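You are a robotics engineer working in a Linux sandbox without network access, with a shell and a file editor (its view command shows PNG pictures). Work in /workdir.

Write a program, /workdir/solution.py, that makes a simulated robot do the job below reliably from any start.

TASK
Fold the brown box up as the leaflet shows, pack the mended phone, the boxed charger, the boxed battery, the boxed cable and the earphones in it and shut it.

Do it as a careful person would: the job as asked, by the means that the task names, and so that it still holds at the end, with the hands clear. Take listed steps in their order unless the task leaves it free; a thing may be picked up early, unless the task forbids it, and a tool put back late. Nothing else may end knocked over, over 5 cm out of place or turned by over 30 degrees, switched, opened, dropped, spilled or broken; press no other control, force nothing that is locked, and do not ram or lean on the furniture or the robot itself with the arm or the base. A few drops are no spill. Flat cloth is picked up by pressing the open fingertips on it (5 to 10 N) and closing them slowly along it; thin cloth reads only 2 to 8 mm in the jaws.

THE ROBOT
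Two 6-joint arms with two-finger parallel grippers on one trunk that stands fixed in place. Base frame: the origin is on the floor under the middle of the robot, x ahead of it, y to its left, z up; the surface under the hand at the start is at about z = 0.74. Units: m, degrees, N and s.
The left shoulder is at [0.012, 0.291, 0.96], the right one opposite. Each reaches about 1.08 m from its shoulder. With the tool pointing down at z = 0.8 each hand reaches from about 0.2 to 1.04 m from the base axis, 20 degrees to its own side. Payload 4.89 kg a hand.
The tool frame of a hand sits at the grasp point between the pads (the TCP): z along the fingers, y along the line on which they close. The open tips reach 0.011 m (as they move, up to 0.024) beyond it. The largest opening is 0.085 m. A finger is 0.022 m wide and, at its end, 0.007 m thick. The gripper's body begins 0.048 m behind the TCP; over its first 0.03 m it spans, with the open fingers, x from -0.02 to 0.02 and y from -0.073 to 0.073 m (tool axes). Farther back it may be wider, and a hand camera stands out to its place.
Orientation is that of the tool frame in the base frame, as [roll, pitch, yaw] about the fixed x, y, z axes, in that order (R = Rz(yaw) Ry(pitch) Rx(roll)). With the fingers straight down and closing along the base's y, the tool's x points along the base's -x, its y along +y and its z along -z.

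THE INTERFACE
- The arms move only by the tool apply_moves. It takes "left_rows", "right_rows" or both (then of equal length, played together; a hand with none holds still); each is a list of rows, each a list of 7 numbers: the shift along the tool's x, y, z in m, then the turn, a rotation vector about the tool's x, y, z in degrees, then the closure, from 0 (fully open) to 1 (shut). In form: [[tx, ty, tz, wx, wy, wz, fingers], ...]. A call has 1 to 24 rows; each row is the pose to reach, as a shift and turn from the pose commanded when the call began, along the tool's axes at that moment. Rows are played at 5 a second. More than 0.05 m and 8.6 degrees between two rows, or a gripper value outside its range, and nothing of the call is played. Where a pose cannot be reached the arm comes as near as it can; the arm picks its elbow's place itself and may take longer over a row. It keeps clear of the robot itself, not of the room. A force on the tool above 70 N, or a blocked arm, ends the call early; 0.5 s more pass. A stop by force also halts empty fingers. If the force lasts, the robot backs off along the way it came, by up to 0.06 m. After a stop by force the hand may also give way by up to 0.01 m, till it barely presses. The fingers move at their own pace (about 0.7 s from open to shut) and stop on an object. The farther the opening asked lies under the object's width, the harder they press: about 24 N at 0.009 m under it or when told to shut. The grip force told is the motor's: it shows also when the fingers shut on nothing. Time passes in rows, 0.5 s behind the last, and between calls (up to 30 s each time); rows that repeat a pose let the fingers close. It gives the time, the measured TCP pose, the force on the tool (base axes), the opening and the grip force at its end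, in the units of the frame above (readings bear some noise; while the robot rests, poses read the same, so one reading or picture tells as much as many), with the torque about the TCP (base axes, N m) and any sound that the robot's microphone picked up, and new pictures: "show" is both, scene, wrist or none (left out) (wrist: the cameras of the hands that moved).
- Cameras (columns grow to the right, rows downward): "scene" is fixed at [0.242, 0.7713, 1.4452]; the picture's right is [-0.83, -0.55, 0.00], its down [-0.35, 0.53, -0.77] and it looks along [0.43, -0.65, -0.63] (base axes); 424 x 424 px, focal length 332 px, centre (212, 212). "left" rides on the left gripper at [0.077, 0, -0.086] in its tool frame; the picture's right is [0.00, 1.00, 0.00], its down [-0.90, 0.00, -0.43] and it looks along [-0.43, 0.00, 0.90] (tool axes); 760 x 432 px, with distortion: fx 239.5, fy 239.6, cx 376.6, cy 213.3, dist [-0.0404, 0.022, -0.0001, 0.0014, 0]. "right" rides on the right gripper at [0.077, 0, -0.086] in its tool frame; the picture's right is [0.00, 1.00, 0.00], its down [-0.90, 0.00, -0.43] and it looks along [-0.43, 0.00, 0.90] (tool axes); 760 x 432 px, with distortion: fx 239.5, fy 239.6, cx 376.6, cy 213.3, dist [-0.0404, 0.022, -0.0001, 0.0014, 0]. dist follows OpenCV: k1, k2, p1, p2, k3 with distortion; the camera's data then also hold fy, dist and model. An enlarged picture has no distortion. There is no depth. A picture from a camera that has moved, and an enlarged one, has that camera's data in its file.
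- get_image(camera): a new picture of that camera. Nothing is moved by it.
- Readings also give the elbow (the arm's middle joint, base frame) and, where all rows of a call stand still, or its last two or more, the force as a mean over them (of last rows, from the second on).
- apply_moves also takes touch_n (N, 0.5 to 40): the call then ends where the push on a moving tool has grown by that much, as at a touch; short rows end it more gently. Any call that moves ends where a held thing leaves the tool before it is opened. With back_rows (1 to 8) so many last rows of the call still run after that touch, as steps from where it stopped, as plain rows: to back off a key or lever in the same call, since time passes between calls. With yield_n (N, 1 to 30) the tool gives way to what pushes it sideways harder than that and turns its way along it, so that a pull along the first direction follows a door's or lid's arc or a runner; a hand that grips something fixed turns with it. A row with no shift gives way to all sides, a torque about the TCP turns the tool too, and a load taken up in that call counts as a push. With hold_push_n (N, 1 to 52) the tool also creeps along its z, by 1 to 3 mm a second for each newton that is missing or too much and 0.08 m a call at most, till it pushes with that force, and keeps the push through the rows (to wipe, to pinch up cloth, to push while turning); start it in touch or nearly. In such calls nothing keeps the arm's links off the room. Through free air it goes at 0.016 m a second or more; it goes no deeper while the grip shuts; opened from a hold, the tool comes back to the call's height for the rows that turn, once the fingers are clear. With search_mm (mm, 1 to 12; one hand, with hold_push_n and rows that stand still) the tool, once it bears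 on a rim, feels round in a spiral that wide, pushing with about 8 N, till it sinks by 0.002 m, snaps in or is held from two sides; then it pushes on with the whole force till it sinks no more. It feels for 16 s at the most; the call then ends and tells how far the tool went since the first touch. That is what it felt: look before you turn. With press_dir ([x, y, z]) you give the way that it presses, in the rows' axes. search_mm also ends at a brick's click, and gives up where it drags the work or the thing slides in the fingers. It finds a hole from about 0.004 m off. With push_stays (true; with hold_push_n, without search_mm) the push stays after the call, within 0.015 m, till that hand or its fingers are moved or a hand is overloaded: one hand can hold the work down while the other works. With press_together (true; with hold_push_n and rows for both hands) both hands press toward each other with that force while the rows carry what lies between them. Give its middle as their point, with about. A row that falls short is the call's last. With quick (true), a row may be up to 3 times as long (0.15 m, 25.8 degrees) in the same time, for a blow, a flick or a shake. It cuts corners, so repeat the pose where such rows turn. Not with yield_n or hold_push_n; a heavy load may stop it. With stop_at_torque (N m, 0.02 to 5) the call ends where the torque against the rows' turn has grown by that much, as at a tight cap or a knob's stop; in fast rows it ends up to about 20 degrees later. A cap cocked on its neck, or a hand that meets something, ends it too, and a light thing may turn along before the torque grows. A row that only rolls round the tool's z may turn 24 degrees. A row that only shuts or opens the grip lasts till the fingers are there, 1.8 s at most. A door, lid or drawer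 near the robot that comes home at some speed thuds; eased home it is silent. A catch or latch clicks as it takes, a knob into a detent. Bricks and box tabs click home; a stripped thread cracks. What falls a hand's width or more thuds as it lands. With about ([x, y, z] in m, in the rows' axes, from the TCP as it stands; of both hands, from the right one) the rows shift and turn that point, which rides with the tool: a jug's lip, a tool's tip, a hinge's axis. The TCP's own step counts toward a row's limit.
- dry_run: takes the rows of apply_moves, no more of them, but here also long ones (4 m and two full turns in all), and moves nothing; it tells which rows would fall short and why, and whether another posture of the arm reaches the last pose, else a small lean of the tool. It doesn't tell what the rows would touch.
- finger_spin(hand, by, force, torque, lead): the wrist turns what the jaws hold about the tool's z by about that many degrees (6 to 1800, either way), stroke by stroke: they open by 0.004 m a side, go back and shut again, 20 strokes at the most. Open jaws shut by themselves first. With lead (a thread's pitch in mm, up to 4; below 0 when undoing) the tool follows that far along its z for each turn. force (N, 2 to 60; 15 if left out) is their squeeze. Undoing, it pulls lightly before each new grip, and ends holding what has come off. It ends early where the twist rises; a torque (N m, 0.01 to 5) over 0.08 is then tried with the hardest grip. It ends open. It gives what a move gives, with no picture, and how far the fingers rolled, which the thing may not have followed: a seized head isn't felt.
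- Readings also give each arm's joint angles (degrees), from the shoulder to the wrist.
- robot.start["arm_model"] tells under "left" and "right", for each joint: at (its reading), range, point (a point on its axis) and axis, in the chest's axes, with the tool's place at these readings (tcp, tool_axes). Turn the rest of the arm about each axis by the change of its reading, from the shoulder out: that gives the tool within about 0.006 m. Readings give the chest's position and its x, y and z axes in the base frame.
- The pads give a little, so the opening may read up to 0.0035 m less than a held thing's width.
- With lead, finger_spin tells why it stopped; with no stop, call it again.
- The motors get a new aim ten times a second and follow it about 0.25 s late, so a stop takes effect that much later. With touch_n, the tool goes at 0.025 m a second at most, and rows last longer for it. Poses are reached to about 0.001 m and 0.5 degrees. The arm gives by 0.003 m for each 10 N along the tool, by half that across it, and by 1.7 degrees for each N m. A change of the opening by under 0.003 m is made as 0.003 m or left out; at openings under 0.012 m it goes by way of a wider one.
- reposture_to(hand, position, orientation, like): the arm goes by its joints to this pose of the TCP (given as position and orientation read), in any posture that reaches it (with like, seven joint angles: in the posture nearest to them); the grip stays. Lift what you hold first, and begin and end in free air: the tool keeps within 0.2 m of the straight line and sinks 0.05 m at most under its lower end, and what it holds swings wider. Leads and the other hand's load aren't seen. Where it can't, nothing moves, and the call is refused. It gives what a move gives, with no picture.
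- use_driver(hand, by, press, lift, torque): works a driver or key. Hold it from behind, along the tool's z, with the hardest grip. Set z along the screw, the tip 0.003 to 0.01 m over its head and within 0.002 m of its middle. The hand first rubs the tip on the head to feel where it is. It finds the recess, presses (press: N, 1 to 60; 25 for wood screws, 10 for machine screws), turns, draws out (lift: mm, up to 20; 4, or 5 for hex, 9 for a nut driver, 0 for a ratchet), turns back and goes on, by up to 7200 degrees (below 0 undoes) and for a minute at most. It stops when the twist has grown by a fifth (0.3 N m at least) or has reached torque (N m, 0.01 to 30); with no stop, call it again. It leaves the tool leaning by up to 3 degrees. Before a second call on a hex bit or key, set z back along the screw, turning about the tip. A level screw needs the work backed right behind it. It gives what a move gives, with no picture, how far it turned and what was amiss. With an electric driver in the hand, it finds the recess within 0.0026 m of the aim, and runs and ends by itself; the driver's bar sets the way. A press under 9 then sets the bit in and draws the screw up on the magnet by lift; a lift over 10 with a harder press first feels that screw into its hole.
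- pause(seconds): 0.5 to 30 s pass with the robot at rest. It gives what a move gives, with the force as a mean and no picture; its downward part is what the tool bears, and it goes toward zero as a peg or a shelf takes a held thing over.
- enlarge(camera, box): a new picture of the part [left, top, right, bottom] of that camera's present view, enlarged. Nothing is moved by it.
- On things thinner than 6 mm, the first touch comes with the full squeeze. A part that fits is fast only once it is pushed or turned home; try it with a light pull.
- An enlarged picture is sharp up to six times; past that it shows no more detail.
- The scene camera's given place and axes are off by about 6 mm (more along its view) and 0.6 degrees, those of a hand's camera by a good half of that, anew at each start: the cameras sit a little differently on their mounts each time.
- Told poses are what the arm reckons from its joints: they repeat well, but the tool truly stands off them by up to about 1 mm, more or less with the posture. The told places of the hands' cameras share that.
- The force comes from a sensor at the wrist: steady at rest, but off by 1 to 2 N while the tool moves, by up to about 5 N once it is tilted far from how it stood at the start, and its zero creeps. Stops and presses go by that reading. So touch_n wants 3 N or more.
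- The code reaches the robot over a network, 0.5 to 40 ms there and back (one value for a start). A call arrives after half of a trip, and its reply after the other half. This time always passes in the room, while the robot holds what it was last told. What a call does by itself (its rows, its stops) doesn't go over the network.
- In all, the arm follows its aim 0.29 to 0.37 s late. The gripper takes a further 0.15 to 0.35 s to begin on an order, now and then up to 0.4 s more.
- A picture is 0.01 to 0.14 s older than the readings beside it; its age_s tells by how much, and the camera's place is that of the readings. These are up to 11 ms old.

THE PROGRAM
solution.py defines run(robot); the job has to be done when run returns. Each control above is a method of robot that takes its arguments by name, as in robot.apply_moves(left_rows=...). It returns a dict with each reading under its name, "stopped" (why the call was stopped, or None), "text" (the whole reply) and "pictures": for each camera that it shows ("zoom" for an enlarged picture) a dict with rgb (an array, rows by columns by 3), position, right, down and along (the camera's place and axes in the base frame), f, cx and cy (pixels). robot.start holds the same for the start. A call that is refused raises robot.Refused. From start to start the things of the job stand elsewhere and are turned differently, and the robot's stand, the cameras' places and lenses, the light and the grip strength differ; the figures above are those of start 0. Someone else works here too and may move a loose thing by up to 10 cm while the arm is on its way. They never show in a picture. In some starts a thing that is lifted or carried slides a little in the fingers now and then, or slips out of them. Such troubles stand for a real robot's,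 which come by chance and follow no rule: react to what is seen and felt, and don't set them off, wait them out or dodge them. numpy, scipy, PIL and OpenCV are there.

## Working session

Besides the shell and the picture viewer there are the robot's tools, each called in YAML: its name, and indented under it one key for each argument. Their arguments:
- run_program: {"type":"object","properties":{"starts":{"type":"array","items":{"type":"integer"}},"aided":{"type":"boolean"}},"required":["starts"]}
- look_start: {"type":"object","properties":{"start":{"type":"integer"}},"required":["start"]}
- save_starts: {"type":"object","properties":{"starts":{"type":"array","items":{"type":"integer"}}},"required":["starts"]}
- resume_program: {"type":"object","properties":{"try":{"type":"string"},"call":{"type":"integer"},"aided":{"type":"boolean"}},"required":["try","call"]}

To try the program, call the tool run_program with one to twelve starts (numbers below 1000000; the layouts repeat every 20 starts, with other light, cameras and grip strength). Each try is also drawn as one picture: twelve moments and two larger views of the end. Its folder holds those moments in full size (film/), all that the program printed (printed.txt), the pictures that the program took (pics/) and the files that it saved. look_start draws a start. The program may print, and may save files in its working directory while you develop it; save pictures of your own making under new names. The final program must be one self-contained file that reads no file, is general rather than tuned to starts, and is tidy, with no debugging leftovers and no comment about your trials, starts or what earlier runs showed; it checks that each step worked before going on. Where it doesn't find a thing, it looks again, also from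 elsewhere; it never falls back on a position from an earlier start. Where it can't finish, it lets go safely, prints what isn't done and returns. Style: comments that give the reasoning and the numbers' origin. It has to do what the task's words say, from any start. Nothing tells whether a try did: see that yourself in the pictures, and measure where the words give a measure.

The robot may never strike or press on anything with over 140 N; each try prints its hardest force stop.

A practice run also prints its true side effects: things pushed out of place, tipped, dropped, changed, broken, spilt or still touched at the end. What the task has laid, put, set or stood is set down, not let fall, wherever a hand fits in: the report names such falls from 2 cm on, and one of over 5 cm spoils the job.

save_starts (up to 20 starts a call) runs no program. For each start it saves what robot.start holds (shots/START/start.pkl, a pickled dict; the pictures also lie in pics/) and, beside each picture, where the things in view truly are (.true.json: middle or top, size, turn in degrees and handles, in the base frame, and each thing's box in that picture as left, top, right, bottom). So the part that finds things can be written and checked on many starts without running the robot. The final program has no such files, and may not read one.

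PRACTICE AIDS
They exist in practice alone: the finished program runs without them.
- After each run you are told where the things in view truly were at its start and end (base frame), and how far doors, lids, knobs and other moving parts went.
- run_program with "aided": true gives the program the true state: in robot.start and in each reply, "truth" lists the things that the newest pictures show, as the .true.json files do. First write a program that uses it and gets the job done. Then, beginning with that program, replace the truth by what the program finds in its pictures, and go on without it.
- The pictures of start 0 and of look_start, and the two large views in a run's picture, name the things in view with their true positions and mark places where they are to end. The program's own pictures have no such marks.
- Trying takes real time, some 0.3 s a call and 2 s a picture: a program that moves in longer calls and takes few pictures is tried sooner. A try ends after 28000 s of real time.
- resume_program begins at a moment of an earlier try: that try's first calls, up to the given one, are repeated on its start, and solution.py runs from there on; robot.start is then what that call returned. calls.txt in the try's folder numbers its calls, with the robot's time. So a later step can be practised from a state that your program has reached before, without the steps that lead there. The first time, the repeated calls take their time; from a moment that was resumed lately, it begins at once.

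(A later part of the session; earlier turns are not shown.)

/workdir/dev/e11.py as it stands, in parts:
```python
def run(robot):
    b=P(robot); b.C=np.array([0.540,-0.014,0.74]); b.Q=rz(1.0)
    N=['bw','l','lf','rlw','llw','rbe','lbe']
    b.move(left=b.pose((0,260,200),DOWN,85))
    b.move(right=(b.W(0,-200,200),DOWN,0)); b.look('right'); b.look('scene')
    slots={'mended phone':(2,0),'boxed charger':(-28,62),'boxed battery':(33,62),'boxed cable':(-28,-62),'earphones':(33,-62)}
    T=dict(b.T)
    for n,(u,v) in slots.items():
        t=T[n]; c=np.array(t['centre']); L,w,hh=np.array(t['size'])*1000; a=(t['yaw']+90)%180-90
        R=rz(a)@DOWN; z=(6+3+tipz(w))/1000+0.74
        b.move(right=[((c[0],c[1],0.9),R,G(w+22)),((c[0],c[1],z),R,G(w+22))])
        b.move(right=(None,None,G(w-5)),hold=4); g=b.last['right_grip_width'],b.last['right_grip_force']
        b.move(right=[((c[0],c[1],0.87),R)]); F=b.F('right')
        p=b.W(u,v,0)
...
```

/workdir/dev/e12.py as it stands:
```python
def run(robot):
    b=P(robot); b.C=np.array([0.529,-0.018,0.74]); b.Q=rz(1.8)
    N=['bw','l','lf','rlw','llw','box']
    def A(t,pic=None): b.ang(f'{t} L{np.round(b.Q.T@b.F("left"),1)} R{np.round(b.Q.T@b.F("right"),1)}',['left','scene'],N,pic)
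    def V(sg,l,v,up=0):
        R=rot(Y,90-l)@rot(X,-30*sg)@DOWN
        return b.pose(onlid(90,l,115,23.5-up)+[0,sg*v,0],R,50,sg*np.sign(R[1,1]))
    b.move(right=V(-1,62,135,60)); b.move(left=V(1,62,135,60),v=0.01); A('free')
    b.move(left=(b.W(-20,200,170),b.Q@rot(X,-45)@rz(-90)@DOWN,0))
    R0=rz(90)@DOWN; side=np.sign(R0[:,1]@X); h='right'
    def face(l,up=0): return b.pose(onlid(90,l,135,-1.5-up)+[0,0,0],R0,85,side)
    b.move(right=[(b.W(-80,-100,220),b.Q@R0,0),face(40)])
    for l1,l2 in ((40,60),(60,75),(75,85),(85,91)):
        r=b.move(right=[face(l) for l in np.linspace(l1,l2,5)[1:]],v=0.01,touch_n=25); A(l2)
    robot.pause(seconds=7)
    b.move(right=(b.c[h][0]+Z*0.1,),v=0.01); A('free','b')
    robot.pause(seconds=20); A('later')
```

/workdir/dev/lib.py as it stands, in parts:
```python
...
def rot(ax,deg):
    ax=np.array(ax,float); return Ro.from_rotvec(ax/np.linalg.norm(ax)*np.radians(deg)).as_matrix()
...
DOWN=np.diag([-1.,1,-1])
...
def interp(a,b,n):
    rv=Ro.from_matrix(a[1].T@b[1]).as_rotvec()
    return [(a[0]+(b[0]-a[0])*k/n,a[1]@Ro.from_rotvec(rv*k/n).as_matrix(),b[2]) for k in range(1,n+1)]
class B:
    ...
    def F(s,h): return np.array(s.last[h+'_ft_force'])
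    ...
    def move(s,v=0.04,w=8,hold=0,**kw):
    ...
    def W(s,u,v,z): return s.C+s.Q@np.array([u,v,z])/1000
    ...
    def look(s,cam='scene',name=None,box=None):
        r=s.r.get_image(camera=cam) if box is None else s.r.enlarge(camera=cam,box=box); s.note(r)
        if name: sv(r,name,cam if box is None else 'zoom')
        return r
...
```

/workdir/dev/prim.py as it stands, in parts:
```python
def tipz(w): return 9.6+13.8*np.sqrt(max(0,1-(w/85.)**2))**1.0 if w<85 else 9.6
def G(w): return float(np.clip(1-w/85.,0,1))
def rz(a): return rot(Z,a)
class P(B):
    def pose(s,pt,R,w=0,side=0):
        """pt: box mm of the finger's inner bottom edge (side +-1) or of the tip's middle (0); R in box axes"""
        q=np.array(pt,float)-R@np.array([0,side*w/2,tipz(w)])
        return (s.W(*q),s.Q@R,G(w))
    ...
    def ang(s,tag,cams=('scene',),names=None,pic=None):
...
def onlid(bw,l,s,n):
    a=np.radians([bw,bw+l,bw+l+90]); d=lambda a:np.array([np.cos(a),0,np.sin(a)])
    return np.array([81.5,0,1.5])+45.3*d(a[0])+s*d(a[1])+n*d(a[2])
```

View /workdir/pics/t.png

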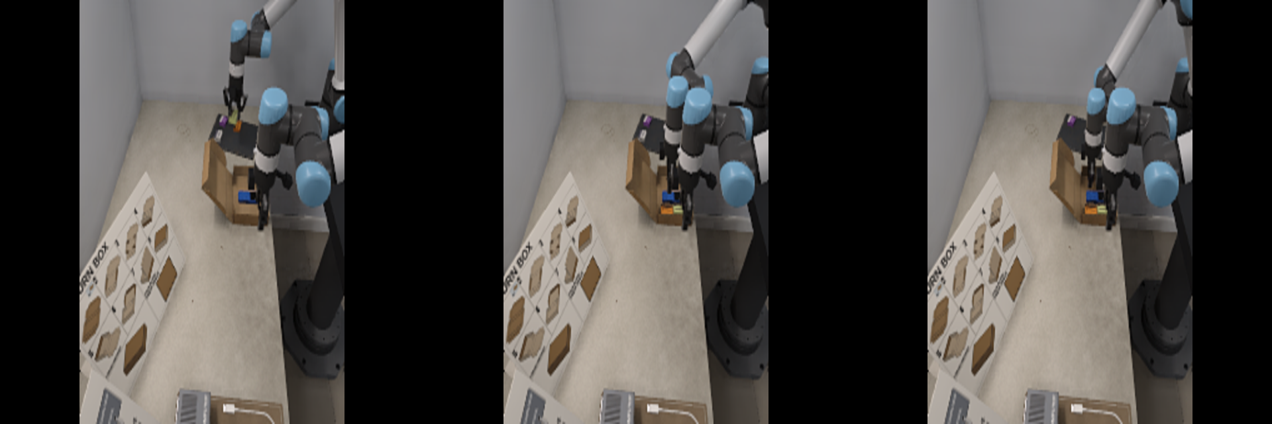

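```bash
cd /workdir && python3 - <<'E'
s=open('dev/e11.py').read()
s=s[:s.index("    R0=rz(90)@DOWN; side")].replace(",'earphones':(33,-62)","")
open('dev/e13.py','w').write(s)
s+='''    N=['bw','l','lf','rlw','llw','box']
    def A(t,pic=None): b.ang(f'{t} L{np.round(b.Q.T@b.F("left"),1)} R{np.round(b.Q.T@b.F("right"),1)}',['left','scene'],N,pic)
    def V(sg,l,v,up=0):
        R=rot(Y,90-l)@rot(X,-30*sg)@DOWN
        return b.pose(onlid(90,l,115,23.5-up)+[0,sg*v,0],R,50,sg*np.sign(R[1,1]))
    def push(bw,l,pitch,s,up=0):
        R=rot(Y,pitch)@rot(X,30)@DOWN
        p=onlid(bw,l,s,-1.5-up)+[0,-92,0]
        if s>153: p=p+R[:,2]*16
        return b.pose(p-R[:,0]*11,R,50,1)
    RH=rot(X,-45)@rz(-90)@DOWN
    p=np.array([-78,65,42.])
    q=push(38,0,0,155); b.move(right=[(b.W(40,-120,230),),(q[0]+[0.01,0,0.08],q[1],q[2]),(q[0]+[0.01,0,0],)])
    b.move(left=[(b.W(*(p-RH[:,2]*110)),b.Q@RH,G(30)),(b.W(*p),b.Q@RH,G(30))]); b.move(left=(None,None,G(6)),hold=4)
    b.move(right=[push(a,0,max(0,a-75),155) for a in np.linspace(38,88,9)],v=0.02); A('bw')
    b.move(right=[push(90,l,20+l,np.interp(l,[0,33],[140,125])) for l in np.linspace(0,33,8)],v=0.02); A(33)
    b.move(right=V(-1,33,135)); A('V')
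    b.move(left=(None,None,G(30)),hold=2); b.move(left=[(b.W(*(p-RH[:,2]*100)),),V(1,33,150,25),V(1,33,135)])
    b.move(left=V(1,33,101),right=V(-1,33,101),v=0.005,hold=1); A('in','a')
    r=b.move(left=[V(1,l,101) for l in np.linspace(33,64,8)[1:]],right=[V(-1,l,101) for l in np.linspace(33,64,8)[1:]],v=0.005,touch_n=8); A(64)
    b.move(left=V(1,64,125),right=V(-1,64,125),v=0.005,hold=1)
    b.move(left=V(1,64,135,60)); b.move(left=(b.W(-20,200,170),b.Q@RH,0)); b.move(right=V(-1,64,135,60),v=0.01); A('free')
    R0=rz(90)@DOWN; side=np.sign(R0[:,1]@X); h='right'
    def face(l,up=0): return b.pose(onlid(90,l,135,-1.5-up)+[0,0,0],R0,85,side)
    b.move(right=[(b.W(-80,-100,220),b.Q@R0,0),face(40)])
    for l1,l2 in ((40,60),(60,75),(75,85),(85,91)):
        r=b.move(right=[face(l) for l in np.linspace(l1,l2,5)[1:]],v=0.01,touch_n=25); A(l2)
    robot.pause(seconds=7)
    b.move(right=(b.c[h][0]+Z*0.1,),v=0.01); A('free','b')
    robot.pause(seconds=20); A('later')
'''
open('dev/e12.py','w').write(s)
E
cat dev/lib.py dev/prim.py dev/e12.py > solution.py
```

```text
(no output)
```

resume_program:
  try: "035_start12"
  call: 221
  aided: true

```text
start 12: the program ran to its end; ended at 563 s after 79 calls; force stops 0; side effects: none; picture: runs/039_start12/film.png
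truly, at the start (base frame, m): brown box middle [0.599, -0.018, 0.741], turned -88.0 degrees; mended phone middle [0.53, -0.305, 0.754], turned -103.0 degrees; brown box inside top [0.601, -0.018, 0.743], turned -88.0 degrees; boxed charger middle [0.623, -0.305, 0.758], turned -110.0 degrees; boxed battery middle [0.595, -0.406, 0.754], turned -101.0 degrees; boxed cable middle [0.71, -0.329, 0.755], turned -104.0 degrees; earphones middle [0.682, -0.43, 0.755], turned -112.0 degrees; brown box left side middle [0.593, 0.116, 0.741], turned to 0.0 degrees (shut 90.0, open 0.0); brown box left front ear middle [0.487, 0.112, 0.741], turned to 0.0 degrees (shut 90.0, open 0.0); brown box front wall middle [0.495, -0.022, 0.741], turned to -0.0 degrees (shut 90.0, open 0.0); brown box wall top middle [0.469, -0.023, 0.741], turned to -0.0 degrees (shut 90.0, open 0.0); brown box left back ear middle [0.697, 0.121, 0.741], turned to 0.0 degrees (shut 90.0, open 0.0); brown box inner wall middle [0.444, -0.024, 0.741], turned to -0.0 degrees (shut 90.0, open 0.0); brown box back wall middle [0.703, -0.013, 0.741], turned to -0.0 degrees (shut 90.0, open 0.0); small black mat middle [0.613, -0.359, 0.743], turned -106.0 degrees; brown box right side middle [0.605, -0.152, 0.741], turned to 0.0 degrees (shut 90.0, open 0.0)
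truly, at the end (base frame, m): brown box middle [0.449, -0.031, 0.741], turned -147.0 degrees; mended phone middle [0.452, -0.028, 0.751], turned 125.0 degrees; brown box inside top [0.45, -0.032, 0.743], turned -147.0 degrees; boxed charger middle [0.489, 0.024, 0.755], turned 124.0 degrees; boxed battery middle [0.522, -0.024, 0.751], turned 122.0 degrees; boxed cable middle [0.383, -0.042, 0.752], turned 124.0 degrees; earphones middle [0.682, -0.43, 0.755], turned -112.0 degrees; brown box wall top middle [0.407, 0.035, 0.787], turned to 90.2 degrees (shut 90.0, open 0.0); brown box inner wall middle [0.409, 0.032, 0.764], turned to 88.9 degrees (shut 90.0, open 0.0); brown box front wall middle [0.405, 0.038, 0.764], turned to 89.4 degrees (shut 90.0, open 0.0); brown box left side middle [0.543, 0.029, 0.764], turned to 90.1 degrees (shut 90.0, open 0.0); brown box lid middle [0.53, -0.158, 0.84], turned to 17.1 degrees (shut 90.0, open 0.0); brown box right side middle [0.355, -0.091, 0.764], turned to 90.1 degrees (shut 90.0, open 0.0); brown box back wall middle [0.502, -0.113, 0.757], turned to 44.5 degrees (shut 90.0, open 0.0); brown box left back ear middle [0.564, -0.052, 0.764], turned to 86.4 degrees (shut 90.0, open 0.0); brown box lid flap middle [0.54, -0.174, 0.914], turned to 98.3 degrees (shut 90.0, open 0.0)
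truly, parts that move: brown box left side turns from 90 (shut) to 0 (open) degrees: 0 at the start, 0 to 90.1 on the way, 90.1 at the end; brown box left front ear turns from 90 (shut) to 0 (open) degrees: 0 at the start, 0 to 89.6 on the way, 89.6 at the end; brown box front wall turns from 90 (shut) to 0 (open) degrees: -0 at the start, -0 to 89.6 on the way, 89.4 at the end; brown box wall top turns from 90 (shut) to 0 (open) degrees: -0 at the start, -0 to 91.2 on the way, 90.2 at the end; brown box left back ear turns from 90 (shut) to 0 (open) degrees: 0 at the start, 0 to 90 on the way, 86.4 at the end; brown box inner wall turns from 90 (shut) to 0 (open) degrees: -0 at the start, -0 to 89.4 on the way, 88.9 at the end; brown box back wall turns from 90 (shut) to 0 (open) degrees: -0 at the start, -0 to 90.5 on the way, 44.5 at the end; brown box right side turns from 90 (shut) to 0 (open) degrees: 0 at the start, 0 to 90.1 on the way, 90.1 at the end
bw L[0.7 0.8 3.6] R[ 0.4 -0.8 -2.2] box=([-1.0, -1.0, 1.0], -89.0, 0) rlw=70.8 lf=98.4 l=5.5
33 L[0.8 1.1 3.7] R[-0.1  0.3  0.1] box=([-1.0, -1.0, 1.0], -89.0, 0) rlw=70.8 l=30.6 lf=98.4
V L[0.6 1.3 3.2] R[ 0.4 -1.  -0.9] box=([-1.0, -1.0, 1.0], -89.0, 0) rlw=70.8 l=30.8 lf=98.4
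in L[1.9 0.5 0. ] R[-0.2 -1.9 -1.5] box=([-22.0, -27.0, 1.0], -126.0, 0) l=29.8 lf=98.3 llw=62.9 rlw=70.8 bw=81.2
STOP stopped in row 14 (right hand): the force on the tool changed by as much as was asked; the
64 L[0.1 1.5 1. ] R[-0.3 -1.7  0.6] box=([-49.0, -42.0, 1.0], -131.0, 0) l=41.8 llw=59.4 bw=90.5 lf=98.3 rlw=70.5
free L[ 1.5  0.1 -0.7] R[-1.1 -0.8 -1.9] box=([-71.0, -14.0, 1.0], -135.0, 0) l=23.3 lf=98.3 rlw=70.5 bw=66.8 llw=57.2
60 L[ 1.7  0.3 -0.8] R[0.  0.3 0.1] box=([-91.0, -15.0, 1.0], -147.0, 0) bw=44.5 l=17.1
75 L[ 1.5  0.4 -0.7] R[ 0.2 -0.   0. ] box=([-91.0, -15.0, 1.0], -147.0, 0) bw=44.5 l=17.1
85 L[ 1.4  0.4 -0.8] R[0.  0.  0.1] box=([-91.0, -15.0, 1.0], -147.0, 0) bw=44.5 l=17.1
91 L[ 1.4  0.5 -0.5] R[ 0.4 -0.6 -0.3] box=([-91.0, -15.0, 1.0], -147.0, 0) bw=44.5 l=17.1
free L[ 1.6  0.5 -0.8] R[-0.4 -0.2 -0.7] box=([-91.0, -15.0, 1.0], -147.0, 0) l=17.1 bw=44.5 lf=98.3
later L[ 1.6  0.5 -0.8] R[-0.4 -0.2 -0.7] box=([-91.0, -15.0, 1.0], -147.0, 0) l=17.1 bw=44.5 lf=98.3
```

```bash
cd /workdir && python3 - <<'E'
s=open('dev/e12.py').read()
s=s.replace("b.move(left=[(b.W(*(p-RH[:,2]*100)),),V(1,33,150,25),V(1,33,135)])","b.move(left=[(b.W(*(p-RH[:,2]*130)),)]); A('let go'); b.move(left=[V(1,33,190,40),V(1,33,135,40),V(1,33,135)]); A('L')")
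open('dev/e12.py','w').write(s)
E
cat dev/lib.py dev/prim.py dev/e12.py > solution.py
```

```text
(no output)
```

resume_program:
  try: "035_start12"
  call: 221
  aided: true

```text
start 12: the program ran to its end; ended at 563 s after 84 calls; force stops 0; side effects: parcel on the floor; picture: runs/040_start12/film.png
truly, at the start (base frame, m): brown box middle [0.599, -0.018, 0.741], turned -88.0 degrees; mended phone middle [0.53, -0.305, 0.754], turned -103.0 degrees; brown box inside top [0.601, -0.018, 0.743], turned -88.0 degrees; boxed charger middle [0.623, -0.305, 0.758], turned -110.0 degrees; boxed battery middle [0.595, -0.406, 0.754], turned -101.0 degrees; boxed cable middle [0.71, -0.329, 0.755], turned -104.0 degrees; earphones middle [0.682, -0.43, 0.755], turned -112.0 degrees; brown box left side middle [0.593, 0.116, 0.741], turned to 0.0 degrees (shut 90.0, open 0.0); brown box left front ear middle [0.487, 0.112, 0.741], turned to 0.0 degrees (shut 90.0, open 0.0); brown box front wall middle [0.495, -0.022, 0.741], turned to -0.0 degrees (shut 90.0, open 0.0); brown box wall top middle [0.469, -0.023, 0.741], turned to -0.0 degrees (shut 90.0, open 0.0); brown box left back ear middle [0.697, 0.121, 0.741], turned to 0.0 degrees (shut 90.0, open 0.0); brown box inner wall middle [0.444, -0.024, 0.741], turned to -0.0 degrees (shut 90.0, open 0.0); brown box back wall middle [0.703, -0.013, 0.741], turned to -0.0 degrees (shut 90.0, open 0.0); small black mat middle [0.613, -0.359, 0.743], turned -106.0 degrees; brown box right side middle [0.605, -0.152, 0.741], turned to 0.0 degrees (shut 90.0, open 0.0)
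truly, at the end (base frame, m): brown box middle [0.367, 0.109, 0.001], turned -92.0 degrees; mended phone middle [0.531, -0.305, 0.754], turned -105.0 degrees; brown box inside top [0.369, 0.109, 0.003], turned -92.0 degrees; boxed charger middle [0.322, 0.19, 0.024], turned -117.0 degrees; boxed battery middle [0.175, 0.021, 0.054], turned 102.0 degrees; boxed cable middle [0.343, 0.119, 0.012], turned -1.0 degrees; earphones middle [0.682, -0.43, 0.755], turned -112.0 degrees; small black mat middle [0.613, -0.359, 0.743], turned -106.0 degrees
truly, parts that move: brown box left side turns from 90 (shut) to 0 (open) degrees: 0 at the start, 0 to 90.5 on the way, 89.2 at the end; brown box left front ear turns from 90 (shut) to 0 (open) degrees: 0 at the start, 0 to 89.6 on the way, 89.6 at the end; brown box front wall turns from 90 (shut) to 0 (open) degrees: -0 at the start, -0 to 89.7 on the way, 89.4 at the end; brown box wall top turns from 90 (shut) to 0 (open) degrees: -0 at the start, -0 to 91.3 on the way, 90.1 at the end; brown box left back ear turns from 90 (shut) to 0 (open) degrees: 0 at the start, 0 to 90 on the way, 87.4 at the end; brown box inner wall turns from 90 (shut) to 0 (open) degrees: -0 at the start, -0 to 89.4 on the way, 89 at the end; brown box back wall turns from 90 (shut) to 0 (open) degrees: -0 at the start, -0 to 90.5 on the way, 63.7 at the end; brown box right side turns from 90 (shut) to 0 (open) degrees: 0 at the start, 0 to 90.1 on the way, 89.8 at the end
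STOP stopped in row 3 (right hand): the held thing left the tool; the commanded pose is now the
bw L[1.4 0.6 3.5] R[ 0.6  0.2 -2.1] box=([-1.0, -1.0, 1.0], -89.0, 0) rlw=70.8 lf=98.4 l=5.5
33 L[1.1 0.7 3.7] R[-0.  -0.4 -0.5] box=([-1.0, -1.0, 1.0], -89.0, 0) rlw=70.8 l=31.0 lf=98.4
V L[0.9 0.7 3.5] R[ 0.4 -1.  -0.8] box=([-1.0, -2.0, 1.0], -89.0, 0) rlw=70.8 l=30.9 lf=98.4
let go L[ 1.6  0.5 -1.6] R[-0.1 -0.5 -1.4] box=([-8.0, -2.0, 1.0], -93.0, 0) rlw=70.8 llw=57.1 l=25.5 lf=98.3
L L[ 2.2 -0.5  0.8] R[-1.  -0.2 -2. ] box=([-17.0, -2.0, 1.0], -94.0, 0) llw=57.1 rlw=70.8 l=28.1 lf=98.3 bw=90.5
in L[ 1.9  6.8 -0.8] R[-1.  -6.7 -1.1] box=([-45.0, -2.0, 1.0], -89.0, 0) rlw=110.7 llw=96.3 l=20.6 lf=98.3 bw=83.5
STOP stopped in row 14 (right hand): the force on the tool changed by as much as was asked; the
64 L[ 0.4  3.  -0.5] R[-2.2 -3.4 -2.2] box=([-39.0, -3.0, 2.0], -88.0, 0) rlw=113.7 llw=97.0 l=54.9 lf=98.3 bw=81.0
STOP stopped in row 3 (left hand): the held thing left the tool; the commanded pose is now the 
free L[ 0.9  0.3 -0.6] R[-1.  -0.1 -2. ] box=([-74.0, -5.0, 1.0], -103.0, 0) rlw=70.9 l=33.5 lf=98.3 llw=58.2 bw=63.7
SOUND heard thud, thud, thud
60 L[ 1.4  0.3 -1. ] R[ 0.1 -0.1  0.3] box=([-171.0, 126.0, -739.0], -92.0, 0)
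75 L[ 1.1  0.3 -1. ] R[ 0.4 -0.5  0.1] box=([-171.0, 126.0, -739.0], -92.0, 0)
85 L[ 1.1  0.3 -1. ] R[ 0.4 -0.5 -0.1] box=([-171.0, 126.0, -739.0], -92.0, 0)
91 L[ 1.3  0.2 -1. ] R[-0.5  0.  -0.1] box=([-171.0, 126.0, -739.0], -92.0, 0)
free L[ 1.2  0.6 -1.2] R[ 0.3 -0.4 -0.8] box=([-171.0, 126.0, -739.0], -92.0, 0)
later L[ 1.2  0.6 -1.2] R[ 0.3 -0.4 -0.8] box=([-171.0, 126.0, -739.0], -92.0, 0)
```

```bash
cd /workdir && cat > dev/e14.py <<'E'
def run(robot):
    b=P(robot); b.C=np.array([0.540,-0.014,0.74]); b.Q=rz(1.0)
    b.move(left=b.pose((0,260,200),DOWN,85))
    slots={'mended phone':(2,0),'boxed charger':(-28,62),'boxed battery':(33,62),'boxed cable':(-28,-62)}
    for n,(u,v) in slots.items():
      for k in range(3):
        b.move(right=(b.W(30,-250,170),DOWN,0)); b.look('right')
        t=b.T[n]; c=np.array(t['centre']); L,w,hh=np.array(t['size'])*1000; a=(t['yaw']+90)%180-90
        R=rz(a)@DOWN; z=(6+3+tipz(w))/1000+0.74
        b.move(right=[((c[0],c[1],0.9),R,G(w+22)),((c[0],c[1],z),R,G(w+22))])
        b.move(right=(None,None,G(w-5)),hold=4)
        r=b.move(right=[((c[0],c[1],0.87),R)])
        if r['stopped'] or b.last['right_grip_force']<10: b.move(right=((c[0],c[1],0.9),R,0)); continue
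        p=b.W(u,v,0)
        b.move(right=[((p[0],p[1],0.87),b.Q@DOWN),((p[0],p[1],z+0.004),b.Q@DOWN)])
        r=b.move(right=((p[0],p[1],z-0.008),),v=0.002,touch_n=3)
        b.move(right=(None,None,G(w+8)),hold=3); b.move(right=((p[0],p[1],0.87),)); break
    b.move(right=b.pose((0,-200,200),DOWN,85)); b.ang('packed',['right'])
E
cat dev/lib.py dev/prim.py dev/e14.py > solution.py
cat > dev/e15.py <<'E'
def run(robot):
    b=P(robot); b.C=np.array([0.540,-0.014,0.74]); b.Q=rz(1.0)
    N=['bw','l','lf','rlw','llw','box']
    def A(t,pic=None):
        a=b.ang(f'{t} L{np.round(b.Q.T@b.F("left"),1)} R{np.round(b.Q.T@b.F("right"),1)}',['left','right'],N,pic)
        if abs(a['box'][0][0])>30: raise SystemExit
    def V(sg,bw,l,v,up=0):
        R=rot(X,-40*sg)@DOWN
        return b.pose(onlid(bw,l,118,14)+[-11,sg*v,up],R,85,sg*np.sign(R[1,1]))
    def both(ws,**k): return b.move(left=[V(1,*w) for w in ws],right=[V(-1,*w) for w in ws],**k)
    both([(41,0,140,80),(41,0,140)]); A('at')
    both([(41,0,104)],v=0.005,hold=1); A('in','a')
    both([(a,0,104) for a in np.linspace(41,90,8)[1:]],v=0.01); A('bw')
    for l1,l2 in ((0,15),(15,35),(35,55),(55,70)):
        r=both([(90,l,104) for l in np.linspace(l1,l2,5)[1:]],v=0.01); A(l2)
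    both([(90,70,125)],v=0.005,hold=1); A('out'); both([(90,70,150,60)]); A('free','b')
    RH=rot(X,-45)@rz(-90)@DOWN
    b.move(left=(b.W(-20,200,170),b.Q@RH,0))
    R0=rz(90)@DOWN; side=np.sign(R0[:,1]@X); h='right'
    def face(l,up=0): return b.pose(onlid(90,l,135,-1.5-up)+[0,0,0],R0,85,side)
    b.move(right=[(b.W(-80,-100,200),b.Q@R0,0),face(45)])
    for l1,l2 in ((45,70),(70,78),(78,85),(85,91)):
        r=b.move(right=[face(l) for l in np.linspace(l1,l2,5)[1:]],v=0.01,touch_n=25); A(l2)
    robot.pause(seconds=7)
    b.move(right=(b.c[h][0]+Z*0.1,),v=0.01); A('free','c')
    robot.pause(seconds=20); A('later')
E
```

```text
(no output)
```

resume_program:
  try: "035_start12"
  call: 221
  aided: true

```text
start 12: the program ran to its end; ended at 490 s after 40 calls; force stops 0; side effects: none; picture: runs/041_start12/film.png
truly, at the start (base frame, m): brown box middle [0.599, -0.018, 0.741], turned -88.0 degrees; mended phone middle [0.53, -0.305, 0.754], turned -103.0 degrees; brown box inside top [0.601, -0.018, 0.743], turned -88.0 degrees; boxed charger middle [0.623, -0.305, 0.758], turned -110.0 degrees; boxed battery middle [0.595, -0.406, 0.754], turned -101.0 degrees; boxed cable middle [0.71, -0.329, 0.755], turned -104.0 degrees; earphones middle [0.682, -0.43, 0.755], turned -112.0 degrees; brown box left side middle [0.593, 0.116, 0.741], turned to 0.0 degrees (shut 90.0, open 0.0); brown box left front ear middle [0.487, 0.112, 0.741], turned to 0.0 degrees (shut 90.0, open 0.0); brown box front wall middle [0.495, -0.022, 0.741], turned to -0.0 degrees (shut 90.0, open 0.0); brown box wall top middle [0.469, -0.023, 0.741], turned to -0.0 degrees (shut 90.0, open 0.0); brown box left back ear middle [0.697, 0.121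, 0.741], turned to 0.0 degrees (shut 90.0, open 0.0); brown box inner wall middle [0.444, -0.024, 0.741], turned to -0.0 degrees (shut 90.0, open 0.0); brown box back wall middle [0.703, -0.013, 0.741], turned to -0.0 degrees (shut 90.0, open 0.0); small black mat middle [0.613, -0.359, 0.743], turned -106.0 degrees; brown box right side middle [0.605, -0.152, 0.741], turned to 0.0 degrees (shut 90.0, open 0.0)
truly, at the end (base frame, m): brown box middle [0.54, -0.014, 0.741], turned -89.0 degrees; mended phone middle [0.542, -0.013, 0.751], turned -179.0 degrees; brown box inside top [0.542, -0.014, 0.743], turned -89.0 degrees; boxed charger middle [0.512, 0.048, 0.755], turned -179.0 degrees; boxed battery middle [0.573, 0.048, 0.751], turned -179.0 degrees; boxed cable middle [0.514, -0.076, 0.752], turned -179.0 degrees; earphones middle [0.682, -0.43, 0.755], turned -112.0 degrees; brown box right side middle [0.542, -0.126, 0.764], turned to 90.1 degrees (shut 90.0, open 0.0); brown box right lid wing middle [0.706, -0.125, 0.837], turned to 70.8 degrees (shut 90.0, open 0.0); brown box right back ear middle [0.621, -0.099, 0.764], turned to 87.3 degrees (shut 90.0, open 0.0); brown box left side middle [0.539, 0.097, 0.764], turned to 90.1 degrees (shut 90.0, open 0.0); brown box left lid wing middle [0.704, 0.104, 0.835], turned to 57.1 degrees (shut 90.0, open 0.0); small black mat middle [0.613, -0.359, 0.743], turned -106.0 degrees; brown box left back ear middle [0.619, 0.073, 0.764], turned to 86.1 degrees (shut 90.0, open 0.0); brown box wall top middle [0.462, -0.015, 0.786], turned to 90.9 degrees (shut 90.0, open 0.0); brown box inner wall middle [0.466, -0.015, 0.764], turned to 88.2 degrees (shut 90.0, open 0.0)
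truly, parts that move: brown box left side turns from 90 (shut) to 0 (open) degrees: 0 at the start, 0 to 90.1 on the way, 90.1 at the end; brown box left front ear turns from 90 (shut) to 0 (open) degrees: 0 at the start, 0 to 0 on the way, 0 at the end; brown box front wall turns from 90 (shut) to 0 (open) degrees: -0 at the start, -0 to 89.4 on the way, 89.4 at the end; brown box wall top turns from 90 (shut) to 0 (open) degrees: -0 at the start, -0 to 90.9 on the way, 90.9 at the end; brown box left back ear turns from 90 (shut) to 0 (open) degrees: 0 at the start, 0 to 86.1 on the way, 86.1 at the end; brown box inner wall turns from 90 (shut) to 0 (open) degrees: -0 at the start, -0 to 88.2 on the way, 88.2 at the end; brown box back wall turns from 90 (shut) to 0 (open) degrees: -0 at the start, -0 to 41.6 on the way, 41.6 at the end; brown box right side turns from 90 (shut) to 0 (open) degrees: 0 at the start, 0 to 90.1 on the way, 90.1 at the end
packed box=([0.0, 0.0, 1.0], -89.0, 0) rs=90.1 rlw=70.8 rbe=87.3 ls=90.1 llw=57.1 lbe=86.1 wt=90.9 iw=88.2
```

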